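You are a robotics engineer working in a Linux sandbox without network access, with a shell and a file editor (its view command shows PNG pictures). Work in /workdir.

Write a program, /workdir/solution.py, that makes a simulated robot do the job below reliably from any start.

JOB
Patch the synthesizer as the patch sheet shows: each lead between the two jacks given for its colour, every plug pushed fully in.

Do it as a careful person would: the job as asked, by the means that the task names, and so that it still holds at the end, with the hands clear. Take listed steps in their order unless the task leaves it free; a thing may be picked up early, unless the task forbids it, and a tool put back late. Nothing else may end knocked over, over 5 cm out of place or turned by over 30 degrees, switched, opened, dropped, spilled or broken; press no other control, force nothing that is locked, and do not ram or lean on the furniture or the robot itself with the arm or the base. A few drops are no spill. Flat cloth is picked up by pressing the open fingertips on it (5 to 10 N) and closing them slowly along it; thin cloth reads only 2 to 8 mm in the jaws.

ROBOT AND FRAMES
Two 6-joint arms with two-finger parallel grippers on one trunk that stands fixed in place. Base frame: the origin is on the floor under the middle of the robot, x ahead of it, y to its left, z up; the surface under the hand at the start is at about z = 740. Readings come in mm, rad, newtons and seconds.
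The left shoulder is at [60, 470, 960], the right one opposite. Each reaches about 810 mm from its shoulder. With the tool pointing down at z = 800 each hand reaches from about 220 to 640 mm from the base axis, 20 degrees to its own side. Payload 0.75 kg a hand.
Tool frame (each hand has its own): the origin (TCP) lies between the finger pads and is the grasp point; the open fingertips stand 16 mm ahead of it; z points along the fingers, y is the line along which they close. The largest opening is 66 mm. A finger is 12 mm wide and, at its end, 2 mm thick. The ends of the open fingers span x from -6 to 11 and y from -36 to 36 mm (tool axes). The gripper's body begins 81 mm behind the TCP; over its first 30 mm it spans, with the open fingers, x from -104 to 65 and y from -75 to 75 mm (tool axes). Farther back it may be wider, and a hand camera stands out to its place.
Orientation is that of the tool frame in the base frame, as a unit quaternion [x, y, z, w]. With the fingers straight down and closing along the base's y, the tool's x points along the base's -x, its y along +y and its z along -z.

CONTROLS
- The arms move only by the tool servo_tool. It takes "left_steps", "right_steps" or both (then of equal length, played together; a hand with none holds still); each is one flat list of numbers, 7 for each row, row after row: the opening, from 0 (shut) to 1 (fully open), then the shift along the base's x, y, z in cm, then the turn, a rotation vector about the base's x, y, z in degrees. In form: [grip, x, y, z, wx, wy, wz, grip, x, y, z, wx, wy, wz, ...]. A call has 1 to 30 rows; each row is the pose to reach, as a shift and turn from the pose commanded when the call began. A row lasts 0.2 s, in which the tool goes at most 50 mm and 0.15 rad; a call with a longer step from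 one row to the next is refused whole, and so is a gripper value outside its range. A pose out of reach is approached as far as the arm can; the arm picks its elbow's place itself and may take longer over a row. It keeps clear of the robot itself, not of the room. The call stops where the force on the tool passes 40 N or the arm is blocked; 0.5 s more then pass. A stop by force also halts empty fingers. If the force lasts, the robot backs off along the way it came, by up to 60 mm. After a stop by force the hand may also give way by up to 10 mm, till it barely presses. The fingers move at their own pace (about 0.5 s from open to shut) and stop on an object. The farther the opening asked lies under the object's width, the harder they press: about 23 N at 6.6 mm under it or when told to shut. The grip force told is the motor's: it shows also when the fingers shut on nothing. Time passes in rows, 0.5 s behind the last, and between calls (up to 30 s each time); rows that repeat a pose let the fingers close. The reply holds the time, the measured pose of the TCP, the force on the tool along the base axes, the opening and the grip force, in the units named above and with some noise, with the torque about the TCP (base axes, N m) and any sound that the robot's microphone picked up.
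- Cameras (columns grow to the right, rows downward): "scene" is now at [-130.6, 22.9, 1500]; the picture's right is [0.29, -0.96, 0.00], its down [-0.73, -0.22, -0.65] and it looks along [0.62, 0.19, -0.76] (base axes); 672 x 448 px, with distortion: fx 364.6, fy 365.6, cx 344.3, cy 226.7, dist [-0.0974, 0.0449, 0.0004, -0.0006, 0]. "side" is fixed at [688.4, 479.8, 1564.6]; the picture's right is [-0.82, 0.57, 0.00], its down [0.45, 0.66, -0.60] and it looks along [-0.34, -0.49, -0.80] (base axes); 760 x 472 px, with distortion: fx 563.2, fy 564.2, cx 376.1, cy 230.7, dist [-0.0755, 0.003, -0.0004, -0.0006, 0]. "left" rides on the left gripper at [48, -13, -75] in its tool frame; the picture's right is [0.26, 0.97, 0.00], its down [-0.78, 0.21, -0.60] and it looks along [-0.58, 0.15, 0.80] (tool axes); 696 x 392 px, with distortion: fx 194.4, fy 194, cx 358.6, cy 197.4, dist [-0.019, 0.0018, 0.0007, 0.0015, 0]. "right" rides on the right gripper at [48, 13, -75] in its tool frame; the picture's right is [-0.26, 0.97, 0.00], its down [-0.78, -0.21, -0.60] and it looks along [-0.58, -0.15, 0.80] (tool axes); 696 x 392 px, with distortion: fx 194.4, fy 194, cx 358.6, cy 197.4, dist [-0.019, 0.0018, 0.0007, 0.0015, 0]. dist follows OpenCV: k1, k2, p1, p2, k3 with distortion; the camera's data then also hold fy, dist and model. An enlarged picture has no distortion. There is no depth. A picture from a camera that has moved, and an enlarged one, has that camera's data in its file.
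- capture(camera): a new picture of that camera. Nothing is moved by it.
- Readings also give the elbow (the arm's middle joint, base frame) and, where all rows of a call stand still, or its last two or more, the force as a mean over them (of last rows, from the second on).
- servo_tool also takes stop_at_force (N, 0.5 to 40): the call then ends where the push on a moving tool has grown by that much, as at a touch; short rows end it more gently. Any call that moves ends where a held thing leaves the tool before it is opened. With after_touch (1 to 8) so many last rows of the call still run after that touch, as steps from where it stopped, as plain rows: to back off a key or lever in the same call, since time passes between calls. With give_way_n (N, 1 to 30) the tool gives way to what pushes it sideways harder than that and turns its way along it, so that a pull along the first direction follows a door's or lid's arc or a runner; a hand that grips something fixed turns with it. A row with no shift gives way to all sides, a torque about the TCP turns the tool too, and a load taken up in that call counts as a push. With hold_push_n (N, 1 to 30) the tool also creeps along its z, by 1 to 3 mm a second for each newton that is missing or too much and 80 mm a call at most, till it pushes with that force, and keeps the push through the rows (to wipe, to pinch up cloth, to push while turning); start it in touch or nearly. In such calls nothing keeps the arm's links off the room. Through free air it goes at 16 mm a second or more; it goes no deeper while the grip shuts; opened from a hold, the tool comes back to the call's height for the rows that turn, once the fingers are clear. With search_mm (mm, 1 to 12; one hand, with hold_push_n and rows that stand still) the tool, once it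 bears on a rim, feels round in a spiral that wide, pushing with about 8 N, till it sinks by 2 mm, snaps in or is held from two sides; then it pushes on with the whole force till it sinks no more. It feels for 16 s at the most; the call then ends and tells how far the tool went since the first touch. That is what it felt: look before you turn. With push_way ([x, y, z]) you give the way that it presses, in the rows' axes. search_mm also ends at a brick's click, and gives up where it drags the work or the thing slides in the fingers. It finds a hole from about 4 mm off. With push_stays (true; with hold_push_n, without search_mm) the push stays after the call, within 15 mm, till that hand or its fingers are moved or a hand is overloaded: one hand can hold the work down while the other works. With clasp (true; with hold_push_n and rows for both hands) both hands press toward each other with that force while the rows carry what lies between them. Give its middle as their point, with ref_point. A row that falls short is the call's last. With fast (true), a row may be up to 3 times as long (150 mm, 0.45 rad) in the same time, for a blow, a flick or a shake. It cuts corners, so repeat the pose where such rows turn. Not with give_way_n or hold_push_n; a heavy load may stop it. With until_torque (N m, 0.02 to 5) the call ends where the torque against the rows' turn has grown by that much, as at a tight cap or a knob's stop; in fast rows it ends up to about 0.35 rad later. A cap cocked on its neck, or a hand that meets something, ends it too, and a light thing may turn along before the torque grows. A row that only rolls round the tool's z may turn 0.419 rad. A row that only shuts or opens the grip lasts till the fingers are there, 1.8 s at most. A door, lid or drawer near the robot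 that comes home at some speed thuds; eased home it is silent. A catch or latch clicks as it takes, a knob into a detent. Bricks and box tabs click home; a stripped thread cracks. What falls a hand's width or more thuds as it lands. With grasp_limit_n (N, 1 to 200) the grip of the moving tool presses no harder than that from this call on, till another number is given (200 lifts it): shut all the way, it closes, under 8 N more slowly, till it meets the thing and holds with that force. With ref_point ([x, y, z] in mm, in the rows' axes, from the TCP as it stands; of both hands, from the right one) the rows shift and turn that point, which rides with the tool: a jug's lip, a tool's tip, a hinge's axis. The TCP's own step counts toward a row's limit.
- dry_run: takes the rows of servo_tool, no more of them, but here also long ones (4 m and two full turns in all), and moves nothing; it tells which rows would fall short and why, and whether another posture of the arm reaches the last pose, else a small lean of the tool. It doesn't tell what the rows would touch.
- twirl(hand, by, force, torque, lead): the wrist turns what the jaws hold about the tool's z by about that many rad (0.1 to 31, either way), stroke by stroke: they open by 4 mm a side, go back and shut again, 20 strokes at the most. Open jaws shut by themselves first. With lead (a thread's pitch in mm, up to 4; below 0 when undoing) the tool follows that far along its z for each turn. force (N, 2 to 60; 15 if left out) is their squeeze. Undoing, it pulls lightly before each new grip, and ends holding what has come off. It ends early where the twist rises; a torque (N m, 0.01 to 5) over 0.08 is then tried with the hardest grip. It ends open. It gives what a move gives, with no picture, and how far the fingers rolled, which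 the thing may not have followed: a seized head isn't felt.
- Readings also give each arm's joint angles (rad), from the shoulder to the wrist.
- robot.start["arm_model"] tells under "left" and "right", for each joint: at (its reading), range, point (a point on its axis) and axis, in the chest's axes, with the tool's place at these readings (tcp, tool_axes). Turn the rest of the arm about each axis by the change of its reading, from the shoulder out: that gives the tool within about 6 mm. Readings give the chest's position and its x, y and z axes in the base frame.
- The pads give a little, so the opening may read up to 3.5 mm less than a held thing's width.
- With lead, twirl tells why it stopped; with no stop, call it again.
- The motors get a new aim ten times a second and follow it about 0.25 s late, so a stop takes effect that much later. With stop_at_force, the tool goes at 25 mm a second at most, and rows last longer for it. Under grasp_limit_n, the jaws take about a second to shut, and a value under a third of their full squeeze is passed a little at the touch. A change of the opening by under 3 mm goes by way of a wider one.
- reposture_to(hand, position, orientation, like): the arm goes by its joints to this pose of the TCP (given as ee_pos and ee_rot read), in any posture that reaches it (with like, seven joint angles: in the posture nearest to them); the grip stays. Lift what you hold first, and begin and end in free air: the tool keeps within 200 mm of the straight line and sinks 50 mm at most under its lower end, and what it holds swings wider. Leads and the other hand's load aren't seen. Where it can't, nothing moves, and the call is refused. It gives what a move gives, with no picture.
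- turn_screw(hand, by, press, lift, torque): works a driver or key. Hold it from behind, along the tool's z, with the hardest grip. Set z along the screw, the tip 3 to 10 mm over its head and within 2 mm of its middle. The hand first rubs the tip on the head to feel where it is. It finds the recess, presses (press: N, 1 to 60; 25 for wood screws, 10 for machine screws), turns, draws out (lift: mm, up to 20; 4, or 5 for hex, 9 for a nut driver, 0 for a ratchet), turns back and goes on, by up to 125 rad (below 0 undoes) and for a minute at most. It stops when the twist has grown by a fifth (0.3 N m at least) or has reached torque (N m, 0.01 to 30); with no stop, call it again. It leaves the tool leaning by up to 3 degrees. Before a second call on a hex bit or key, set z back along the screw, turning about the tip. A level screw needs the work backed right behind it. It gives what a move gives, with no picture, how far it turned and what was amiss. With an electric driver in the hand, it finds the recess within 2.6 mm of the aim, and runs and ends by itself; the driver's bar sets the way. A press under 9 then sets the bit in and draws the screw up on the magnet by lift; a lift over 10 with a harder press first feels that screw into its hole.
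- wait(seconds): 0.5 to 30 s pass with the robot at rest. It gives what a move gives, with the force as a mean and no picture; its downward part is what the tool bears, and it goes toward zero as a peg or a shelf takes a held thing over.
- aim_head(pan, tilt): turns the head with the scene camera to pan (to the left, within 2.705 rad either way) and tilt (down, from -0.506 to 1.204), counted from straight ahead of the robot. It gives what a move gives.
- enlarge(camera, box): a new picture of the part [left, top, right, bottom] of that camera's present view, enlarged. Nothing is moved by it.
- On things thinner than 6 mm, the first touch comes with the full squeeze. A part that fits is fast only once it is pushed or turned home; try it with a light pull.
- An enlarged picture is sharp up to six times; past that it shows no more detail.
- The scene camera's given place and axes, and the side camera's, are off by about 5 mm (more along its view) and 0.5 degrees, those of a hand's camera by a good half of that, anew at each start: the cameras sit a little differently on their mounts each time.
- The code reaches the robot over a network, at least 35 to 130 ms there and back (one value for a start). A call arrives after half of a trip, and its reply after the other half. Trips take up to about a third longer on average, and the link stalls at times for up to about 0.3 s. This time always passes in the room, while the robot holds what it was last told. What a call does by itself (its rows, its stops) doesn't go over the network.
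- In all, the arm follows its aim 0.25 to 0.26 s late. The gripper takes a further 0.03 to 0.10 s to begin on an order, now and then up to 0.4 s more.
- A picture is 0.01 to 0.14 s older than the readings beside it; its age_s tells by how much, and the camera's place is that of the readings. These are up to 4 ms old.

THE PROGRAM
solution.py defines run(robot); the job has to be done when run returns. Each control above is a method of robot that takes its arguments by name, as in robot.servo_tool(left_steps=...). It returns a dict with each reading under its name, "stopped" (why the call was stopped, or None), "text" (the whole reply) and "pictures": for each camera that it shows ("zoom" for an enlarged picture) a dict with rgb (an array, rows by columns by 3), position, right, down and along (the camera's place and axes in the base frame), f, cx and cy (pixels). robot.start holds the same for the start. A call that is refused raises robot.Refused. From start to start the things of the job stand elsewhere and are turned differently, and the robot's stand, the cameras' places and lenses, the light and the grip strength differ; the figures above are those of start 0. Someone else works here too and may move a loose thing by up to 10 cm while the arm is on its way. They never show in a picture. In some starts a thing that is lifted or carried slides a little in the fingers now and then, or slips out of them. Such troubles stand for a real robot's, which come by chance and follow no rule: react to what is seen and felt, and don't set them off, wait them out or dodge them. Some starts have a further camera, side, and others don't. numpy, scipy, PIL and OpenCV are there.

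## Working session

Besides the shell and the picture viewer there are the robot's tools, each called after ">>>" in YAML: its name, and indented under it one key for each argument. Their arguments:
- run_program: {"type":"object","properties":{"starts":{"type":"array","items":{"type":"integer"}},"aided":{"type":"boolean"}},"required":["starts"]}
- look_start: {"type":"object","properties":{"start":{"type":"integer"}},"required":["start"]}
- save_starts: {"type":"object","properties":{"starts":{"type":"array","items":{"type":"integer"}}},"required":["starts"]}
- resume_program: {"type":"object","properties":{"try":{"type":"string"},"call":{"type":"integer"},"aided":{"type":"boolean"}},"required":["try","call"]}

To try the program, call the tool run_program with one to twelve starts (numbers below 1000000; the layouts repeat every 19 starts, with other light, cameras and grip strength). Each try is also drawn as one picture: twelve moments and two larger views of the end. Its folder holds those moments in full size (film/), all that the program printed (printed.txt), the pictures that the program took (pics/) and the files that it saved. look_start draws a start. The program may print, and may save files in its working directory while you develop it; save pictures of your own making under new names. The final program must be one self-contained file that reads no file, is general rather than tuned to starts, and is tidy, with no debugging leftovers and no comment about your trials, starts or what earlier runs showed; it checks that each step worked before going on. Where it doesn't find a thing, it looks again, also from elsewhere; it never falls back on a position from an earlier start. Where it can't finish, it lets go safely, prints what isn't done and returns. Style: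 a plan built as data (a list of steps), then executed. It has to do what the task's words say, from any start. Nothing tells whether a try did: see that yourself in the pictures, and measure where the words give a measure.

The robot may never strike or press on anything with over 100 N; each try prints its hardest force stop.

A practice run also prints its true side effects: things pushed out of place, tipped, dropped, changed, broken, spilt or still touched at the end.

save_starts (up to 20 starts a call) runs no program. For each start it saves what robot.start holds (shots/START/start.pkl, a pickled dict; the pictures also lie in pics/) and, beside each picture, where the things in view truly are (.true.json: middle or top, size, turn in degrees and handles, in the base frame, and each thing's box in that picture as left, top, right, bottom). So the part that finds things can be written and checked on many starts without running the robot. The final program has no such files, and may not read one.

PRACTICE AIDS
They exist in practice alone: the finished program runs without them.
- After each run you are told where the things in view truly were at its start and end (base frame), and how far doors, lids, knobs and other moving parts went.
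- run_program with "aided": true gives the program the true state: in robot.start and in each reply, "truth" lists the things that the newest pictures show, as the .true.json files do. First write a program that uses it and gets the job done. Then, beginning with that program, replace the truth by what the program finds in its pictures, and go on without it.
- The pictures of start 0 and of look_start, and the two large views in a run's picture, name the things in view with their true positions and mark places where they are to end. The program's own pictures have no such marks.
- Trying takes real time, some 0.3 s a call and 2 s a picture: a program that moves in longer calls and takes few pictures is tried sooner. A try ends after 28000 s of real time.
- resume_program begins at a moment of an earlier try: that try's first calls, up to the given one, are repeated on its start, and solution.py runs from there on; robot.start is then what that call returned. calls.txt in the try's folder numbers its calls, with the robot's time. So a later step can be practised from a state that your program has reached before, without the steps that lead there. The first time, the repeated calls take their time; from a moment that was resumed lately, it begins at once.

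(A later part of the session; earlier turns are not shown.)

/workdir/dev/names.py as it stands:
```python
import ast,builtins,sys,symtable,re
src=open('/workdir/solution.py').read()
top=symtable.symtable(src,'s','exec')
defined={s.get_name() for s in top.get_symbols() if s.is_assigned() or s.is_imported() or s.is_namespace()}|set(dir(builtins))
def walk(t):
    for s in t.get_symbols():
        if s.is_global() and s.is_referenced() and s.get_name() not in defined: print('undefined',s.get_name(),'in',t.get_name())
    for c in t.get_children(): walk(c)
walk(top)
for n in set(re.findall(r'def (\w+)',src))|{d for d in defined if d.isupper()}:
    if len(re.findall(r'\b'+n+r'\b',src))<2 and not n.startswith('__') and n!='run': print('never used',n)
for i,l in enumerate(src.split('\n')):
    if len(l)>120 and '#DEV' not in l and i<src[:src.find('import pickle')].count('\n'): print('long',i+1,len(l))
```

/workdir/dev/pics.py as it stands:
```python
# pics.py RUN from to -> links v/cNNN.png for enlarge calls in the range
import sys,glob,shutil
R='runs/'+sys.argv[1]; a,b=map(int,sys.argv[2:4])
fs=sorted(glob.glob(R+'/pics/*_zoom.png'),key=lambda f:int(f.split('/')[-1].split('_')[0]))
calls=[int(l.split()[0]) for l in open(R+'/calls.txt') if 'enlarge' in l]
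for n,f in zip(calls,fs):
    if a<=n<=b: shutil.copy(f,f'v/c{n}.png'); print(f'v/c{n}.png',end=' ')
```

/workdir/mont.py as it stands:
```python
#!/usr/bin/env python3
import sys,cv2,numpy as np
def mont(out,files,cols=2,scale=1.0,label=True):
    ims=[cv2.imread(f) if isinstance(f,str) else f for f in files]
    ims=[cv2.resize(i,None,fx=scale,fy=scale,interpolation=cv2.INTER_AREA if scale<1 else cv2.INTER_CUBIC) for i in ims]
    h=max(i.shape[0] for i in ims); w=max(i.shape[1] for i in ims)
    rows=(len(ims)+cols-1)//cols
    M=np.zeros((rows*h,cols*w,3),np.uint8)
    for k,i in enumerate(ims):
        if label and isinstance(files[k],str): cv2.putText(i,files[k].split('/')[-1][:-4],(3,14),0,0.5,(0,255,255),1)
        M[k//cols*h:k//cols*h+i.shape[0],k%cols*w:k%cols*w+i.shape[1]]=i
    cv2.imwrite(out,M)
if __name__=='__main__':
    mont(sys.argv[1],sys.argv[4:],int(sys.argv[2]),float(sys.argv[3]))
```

View /workdir/v/a.png

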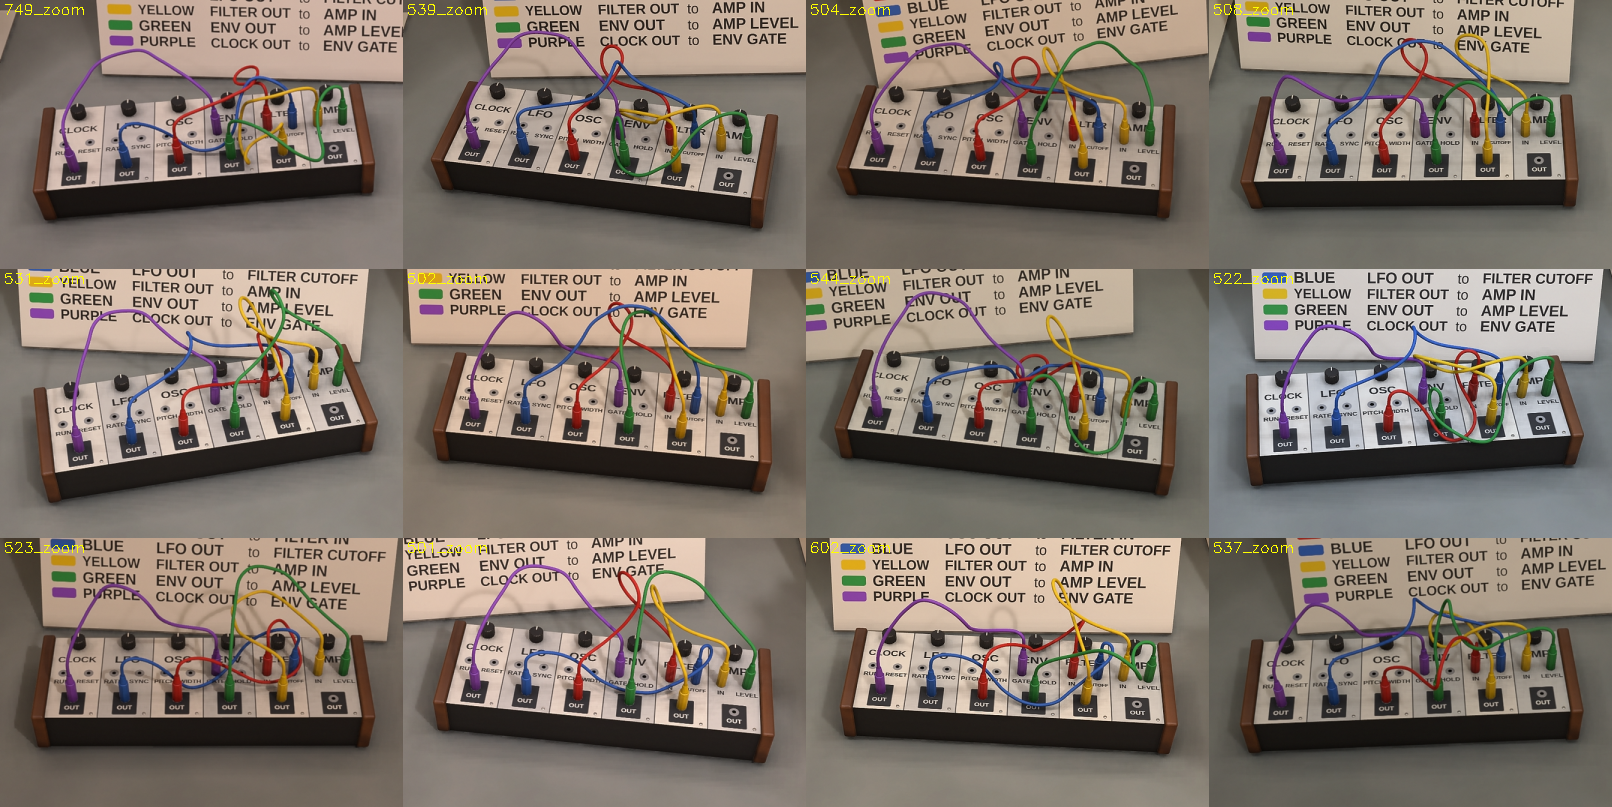

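```bash
cd /workdir && A=$(python3 dev/pics.py 064_start312 294 486); echo $A | wc -w; B=$(echo $A | tr ' ' '\n' | awk 'NR%4==1'); python3 mont.py v/a.png 6 0.38 $B; cat src/70_insert.py
```

```text
34
# ---------------------------------------------------------------- plugging in

# The strokes with which the tip feels for the hole: from and to, the way the hand faces, and how far aside.
STROKES = [(0.5, 4.5, 0.0), (-3.5, 1.5, 0.0), (-2.0, 4.0, 1.1), (-2.0, 4.0, -1.1)]

# How the jack is swept clear of cables after each failed push: degrees from the way the hand faces, and how far.
SWEEPS = [(180, 46), (0, 36), (180, 66), (135, 51), (-135, 51), (180, 66)]


class Insertion:
    """Brings a held plug into a jack. Places are in the jack's axes: x the way the hand faces, z up."""

    def __init__(self, hand, bench, colour, jack, held, facing):
        self.hand, self.bench, self.colour, self.jack, self.held = hand, bench, colour, jack, held
        self.on_panel = jack_axes(jack, facing)
        self.frame = bench.panel @ self.on_panel

    def pose(self, tip):
        return self.frame @ upright(self.held, np.array(tip, float))

    def tip(self):
        return self.frame.inv()(self.hand.pose(self.held.tip))

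    def check_grip(self, sight=None):
        self.held = check_held(self.hand, self.colour, self.held, sight)
        if not fit_for_plugging(self.held, 23):
            raise Setback(f"the {self.colour} plug turned in the fingers")

    def sight(self, rough, zoom=2.0):
        """Sees the plug and the panel in one picture, which ties the jack to the arm's readings."""
        hand = self.hand
        sight = Sight(hand, self.colour, self.held.at(np.clip(USUAL_TILT - tilt_of(self.held), 0, PIN)), zoom)
        self.check_grip(sight)
        guess = self.on_panel @ self.frame.inv() @ hand.pose
        tool = hand.over_panel(sight.view, self.bench.picture, guess, rough)
        before = self.tip() #DEV
        if tool is None or np.linalg.norm(tool.t - guess.t) > 30:
            log(' lost', tool and tool.t - guess.t) #DEV
            return False
        self.frame = hand.pose @ tool.inv() @ self.on_panel
        log(' tip', before, '->', self.tip(), truth(self.colour)) #DEV
        return True

    def find_jack(self):
        for aside, zoom in ((0, 2.0), (0, 1.3), (12, 1.3), (-12, 1.3)):
            if aside:
                self.hand.move(self.pose(HOVER + [0, aside, 8]))
            if self.sight(rough=True, zoom=zoom):
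                return
        raise Setback("the hand's camera does not find the panel")

    def line_up(self):
        """Brings the tip close over the jack; higher where the camera would else graze the panel."""
        for _ in range(3):
            over = (7 + 1.7 * max(22 - tilt_of(self.held), 0)) * UP
            self.hand.move(self.pose(over))
            if self.sight(rough=False) and np.linalg.norm(self.tip() - over) < 4:
                return
        raise Setback(f"the {self.colour} plug does not come to rest over its jack")

    def press(self, tip, force):
        self.hand.press(self.pose(tip), self.held.tip, -force * self.frame.R[:, 2])
        log('  press', np.array(tip), force, '->', self.tip(), self.hand.force, self.hand.heard) #DEV
        if not self.hand.holds_plug():
            raise Setback(f"the {self.colour} plug slipped out of the fingers")

    def sinks(self):
        """Whether the pin goes on down where it is."""
        tip = self.tip()
        self.press([*tip[:2], -8], 2)
        return self.tip()[2] < max(min(tip[2] - 1.2, -3), -5)

    def stroke(self, start, end, aside):
        """Sets the tip on the panel and slides it forward. Returns whether it dropped into the jack."""
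        place = np.array([start, aside])
        for height in (3.0, 2.0):
            self.hand.move(self.pose([*place, height]))
            log('  lower', self.tip(), self.hand.force) #DEV
        self.press([*(1.5 * place - 0.5 * self.tip()[:2]), -2], 0.5)
        level, stride = 0.0, 1.5
        for _ in range(9):
            tip = self.tip()
            if tip[2] < level - 1.1:
                if self.sinks():
                    return True
                level = self.tip()[2]
            if tip[0] > end or stride > 4:
                break
            level = min(max(level, tip[2]), 0.6)
            self.press([tip[0] + stride, 1.5 * aside - 0.5 * tip[1], min(tip[2], level) - 0.2], 2.5)
            stride = 1.5 if self.tip()[0] > tip[0] + 0.5 else stride + 1
        return False

    def push(self):
        """Pushes harder and harder till the plug snaps. Returns whether it is home.

        One that snaps only under a hard push, and short of its depth, bears on a cable.
        """
        hand = self.hand
        middle = self.tip()[:2]
        for force in (7, 12, 16, 20, 24, 28):
            self.press([*middle, np.clip(self.tip()[2] - 2, -PIN - 1, -8)], force)
            if "snap" in hand.heard or self.tip()[2] > -4 or np.linalg.norm(self.tip()[:2] - middle) > 3:
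                break
        home = "snap" in hand.heard and (force < 20 or self.tip()[2] < 0.3 - PIN)
        log('PINCHED') if "snap" in hand.heard and not home else None #DEV
        if home:
            self.press([*middle, self.tip()[2] - 1], 10)
        hand.press(hand.pose, self.held.tip, -UP)
        return home

    def press_home(self):
        """A leaning plug bears on its edge: the fingers open to let it straighten, then press it once more."""
        hand = self.hand
        log('  home0', self.tip(), hand.force) #DEV
        hand.set_grip(RELEASE_OPENING)
        hand.set_grip(0)
        log('  home1', self.tip(), hand.force, hand.opening) #DEV
        if hand.holds_plug():
            hand.press(hand.pose.shifted(-UP), self.held.tip, -15 * UP)
            log('  home2', self.tip(), hand.force) #DEV
            hand.press(hand.pose, self.held.tip, -UP)

    def sweep(self, angle, length):
        """Draws the pin across the jack, as far as the hand has room, to take cables from under the plug."""
        poses = map(self.pose, np.outer(np.arange(-14, length + 1, 5), heading(np.radians(angle))))
        poses = [pose for pose in poses if awkwardness(self.hand, self.bench, [pose], RELEASE_OPENING) < np.inf]
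        if poses:
            self.hand.move(poses[0].shifted(10 * UP), poses[0], poses[-1], poses[-1].shifted(9 * UP))
            log('  sweep', angle, len(poses), self.tip(), self.hand.force) #DEV

    def run(self):
        misses = 0
        self.find_jack()
        for sweep in SWEEPS:
            self.line_up()
            self.hand.heard = ""
            sunk = any(self.stroke(*stroke) for stroke in STROKES)
            if sunk and self.push():
                self.press_home()
                return
            self.hand.lift(10 - self.tip()[2])
            misses += not sunk
            if misses == 2:
                break
            self.sweep(*sweep)
        raise Setback(f"the {self.colour} plug does not go into its jack")
```

View /workdir/v/a.png

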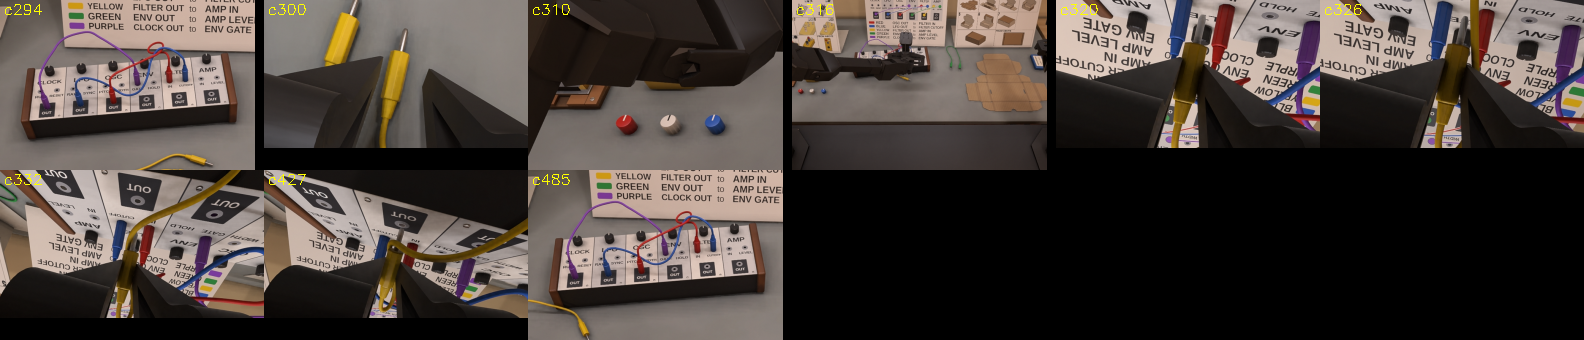

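```bash
cd /workdir && A=$(python3 dev/pics.py 064_start322 430 552); echo $A; B=$(echo $A | tr ' ' '\n' | head -24); python3 mont.py v/a.png 6 0.38 $B
```

```text
v/c433.png v/c434.png v/c435.png v/c436.png v/c438.png v/c440.png v/c442.png v/c444.png v/c446.png v/c448.png v/c452.png v/c454.png v/c456.png v/c480.png v/c482.png v/c484.png v/c486.png v/c488.png v/c490.png v/c494.png v/c496.png v/c498.png v/c523.png v/c552.png
```

View /workdir/v/a.png

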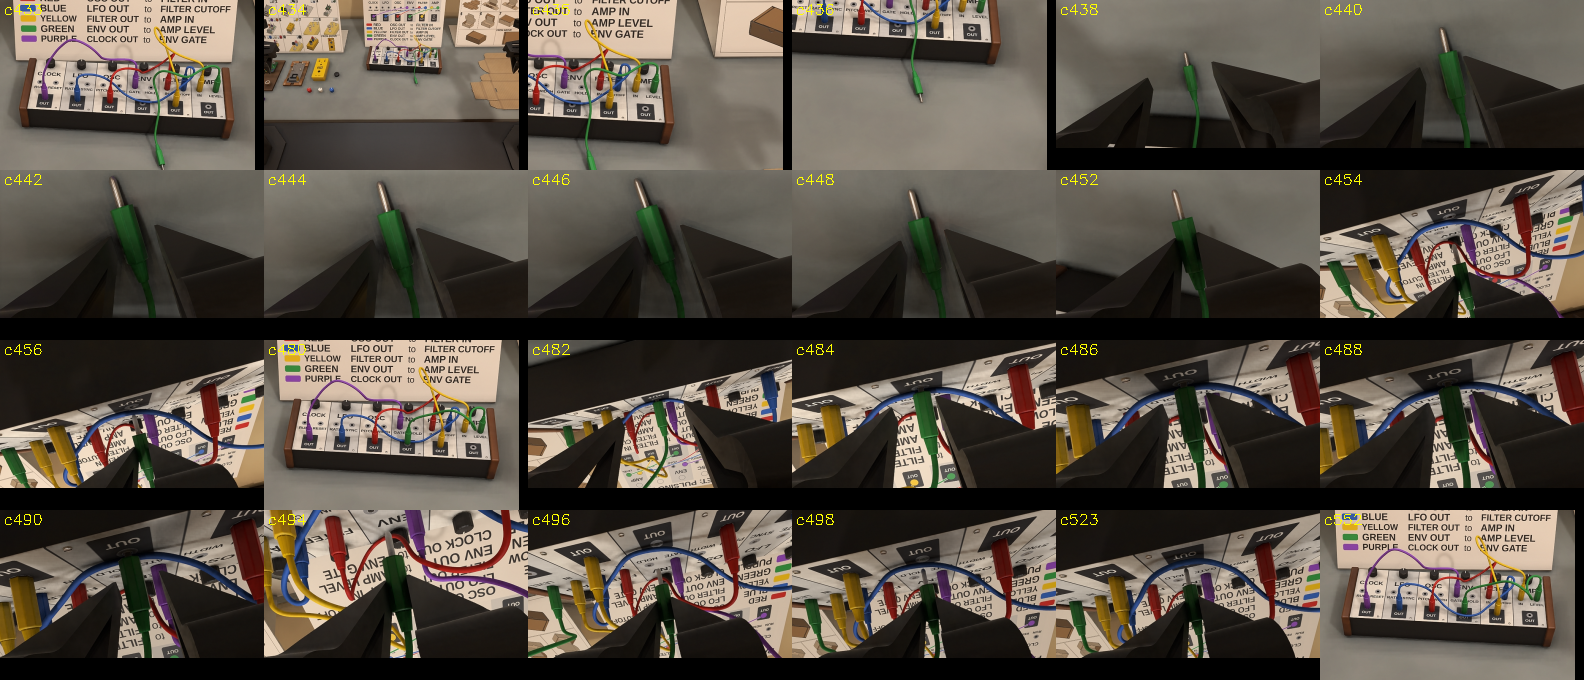

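```bash
cd /workdir && cmp solution.py src_061/solution_final.txt && wc -l solution.py && python3 dev/names.py; awk 'length>120' solution.py | wc -l; grep -n -i -E "#DEV|log\(|open\(|pickle|truth|imwrite|debug|trial|earlier|TODO|start [0-9]|time\.sleep" solution.py; grep -n "print(" solution.py; sed -n 1,70p solution.py
```

```text
1993 solution.py
0
226:    casts = np.log(pixels[:, [0, 2]] / pixels[:, [1]])
287:    darkness = -np.log(np.clip(cv2.GaussianBlur(view.grey, (0, 0), 0.7), 25, 110))
1740:                print(f"Drawing back: {trouble}")
1747:            print(f"Setback: {trouble}")
1944:                print(f"At {jack}: {trouble}")
1990:        print(f"Giving up: {trouble}")
1993:    print("Not patched: " + ", ".join(missing) if missing else "Every lead is patched.")
"""Patches the synthesizer as its patch sheet shows. Lengths are in mm."""

from collections import namedtuple
from itertools import cycle, product

import cv2
import numpy as np
from scipy import ndimage
from scipy.spatial.transform import Rotation

PIXEL_MIDDLE = 0.5
TABLE_Z = 740.0
TABLE_MIDDLE = np.array([420.0, 0.0, TABLE_Z])

# The leads' colours: their hue, how far it may stray, and their least saturation.
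HUES = {"red": (2, 14, 0.45), "yellow": (48, 14, 0.45), "green": (122, 50, 0.28), "blue": (220, 26, 0.3),
        "purple": (280, 35, 0.3)}

# A plug, along its axis from the shoulder that meets the panel.
PIN, BODY, TAIL = 14.0, 26.0, 10.0
PIN_RADIUS, BODY_RADIUS, TAIL_RADII, CABLE_RADIUS = 1.75, 5.5, (4.5, 2.8), 1.9
PLUG_HALF = 5.1

# An arching cable holds its loose plug up on the pin, about so many degrees from upright.
USUAL_LEAN = 47.0

# The panel, seen from the front: x to the right, y to the back, from its middle.
PANEL_Z = TABLE_Z + 52.0
PANEL_HALF, SYNTH_HALF = np.array([168.0, 60.0]), (182.0, 63.0)
MODULES = [("CLOCK", "RUN", "RESET"), ("LFO", "RATE", "SYNC"), ("OSC", "PITCH", "WIDTH"),
           ("ENV", "GATE", "HOLD"), ("FILTER", "IN", "CUTOFF"), ("AMP", "IN", "LEVEL")]
MODULE_X = 56.0 * (np.arange(6) - 2.5)
JACKS = {f"{module} {name}": np.array([x + dx, y, 0.0])
         for (module, first, second), x in zip(MODULES, MODULE_X)
         for name, dx, y in ((first, -14, 4), (second, 14, 4), ("OUT", 0, -34))}
KNOB_Y = 46.0
ARCH_HEIGHT = 100.0

# The patch sheet leans back and shows the panel enlarged, this far up from its foot.
SHEET_LEAN, DIAGRAM_SCALE, DIAGRAM_RISE = np.radians(30), 1.13, 201.0

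# Outline edges of one finger in the tool's axes, y counted from its gripping face.
FINGER_EDGES = np.array([[[7.4, 2.45, 16], [15.0, 17.5, -20]],
                         [[-21.1, 5.5, -40], [-1.95, 0.4, 16]],
                         [[-1.95, 0.4, 16], [7.4, 0.4, 16]]])
FULL_OPENING, LOOK_OPENING, PICK_OPENING, RELEASE_OPENING = 66.0, 44.0, 22.0, 18.0
HELD_OPENING, HELD_SLACK = 9.8, 1.6
TOUCH_FORCE, HOOKED_TORQUE = 7.0, 0.3

# Sections of one finger (z, x from and to, y from and to) and the hand's blocks (x, y and z, each from and to).
FINGER_SECTIONS = np.array([[-77, -26, 27, 6.5, 26], [-44, -22, 26, 6, 26], [-30, -18, 17, 4.6, 21.7],
                            [16, -2, 7.4, 0.3, 2.5]])
HAND_BLOCKS = [((-26, 22), (-75, 75), (-113, -77)), ((45, 65), (-24, 24), (-95, -75)),
               ((-104, -62), (-22, 22), (-148, -95)), ((-118, -104), (-22, 22), (-148, -115)),
               ((-35, 35), (-35, 35), (-230, -113))]

# The robot's own stand and shoulders, as upright blocks: x, y, half their width and depth, and their top.
ROBOT_POSTS = [(0, 0, 180, 600, 834), (60, 470, 105, 105, 1020), (60, -470, 105, 105, 1020)]

# The arm's joints: sag and growth of the friction band (rad for each N m of load), the band itself (rad)
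# and their stiffness (N m for each rad).
SAG = np.array([0, 2.9, 2.0, 9.0, 4.0, 0]) / 1000
BAND = np.array([2.4, 8.0, 6.0, 2.0, 2.5, 2.0]) / 1000
BAND_GROWTH = np.array([0, 1.6, 0, 0, 0, 0]) / 1000
STIFFNESS = np.array([150.0, 265.0, 265.0, 150.0, 150.0, 40.0])


class Setback(Exception):
    """A step did not work; the scene has to be looked at anew."""
```

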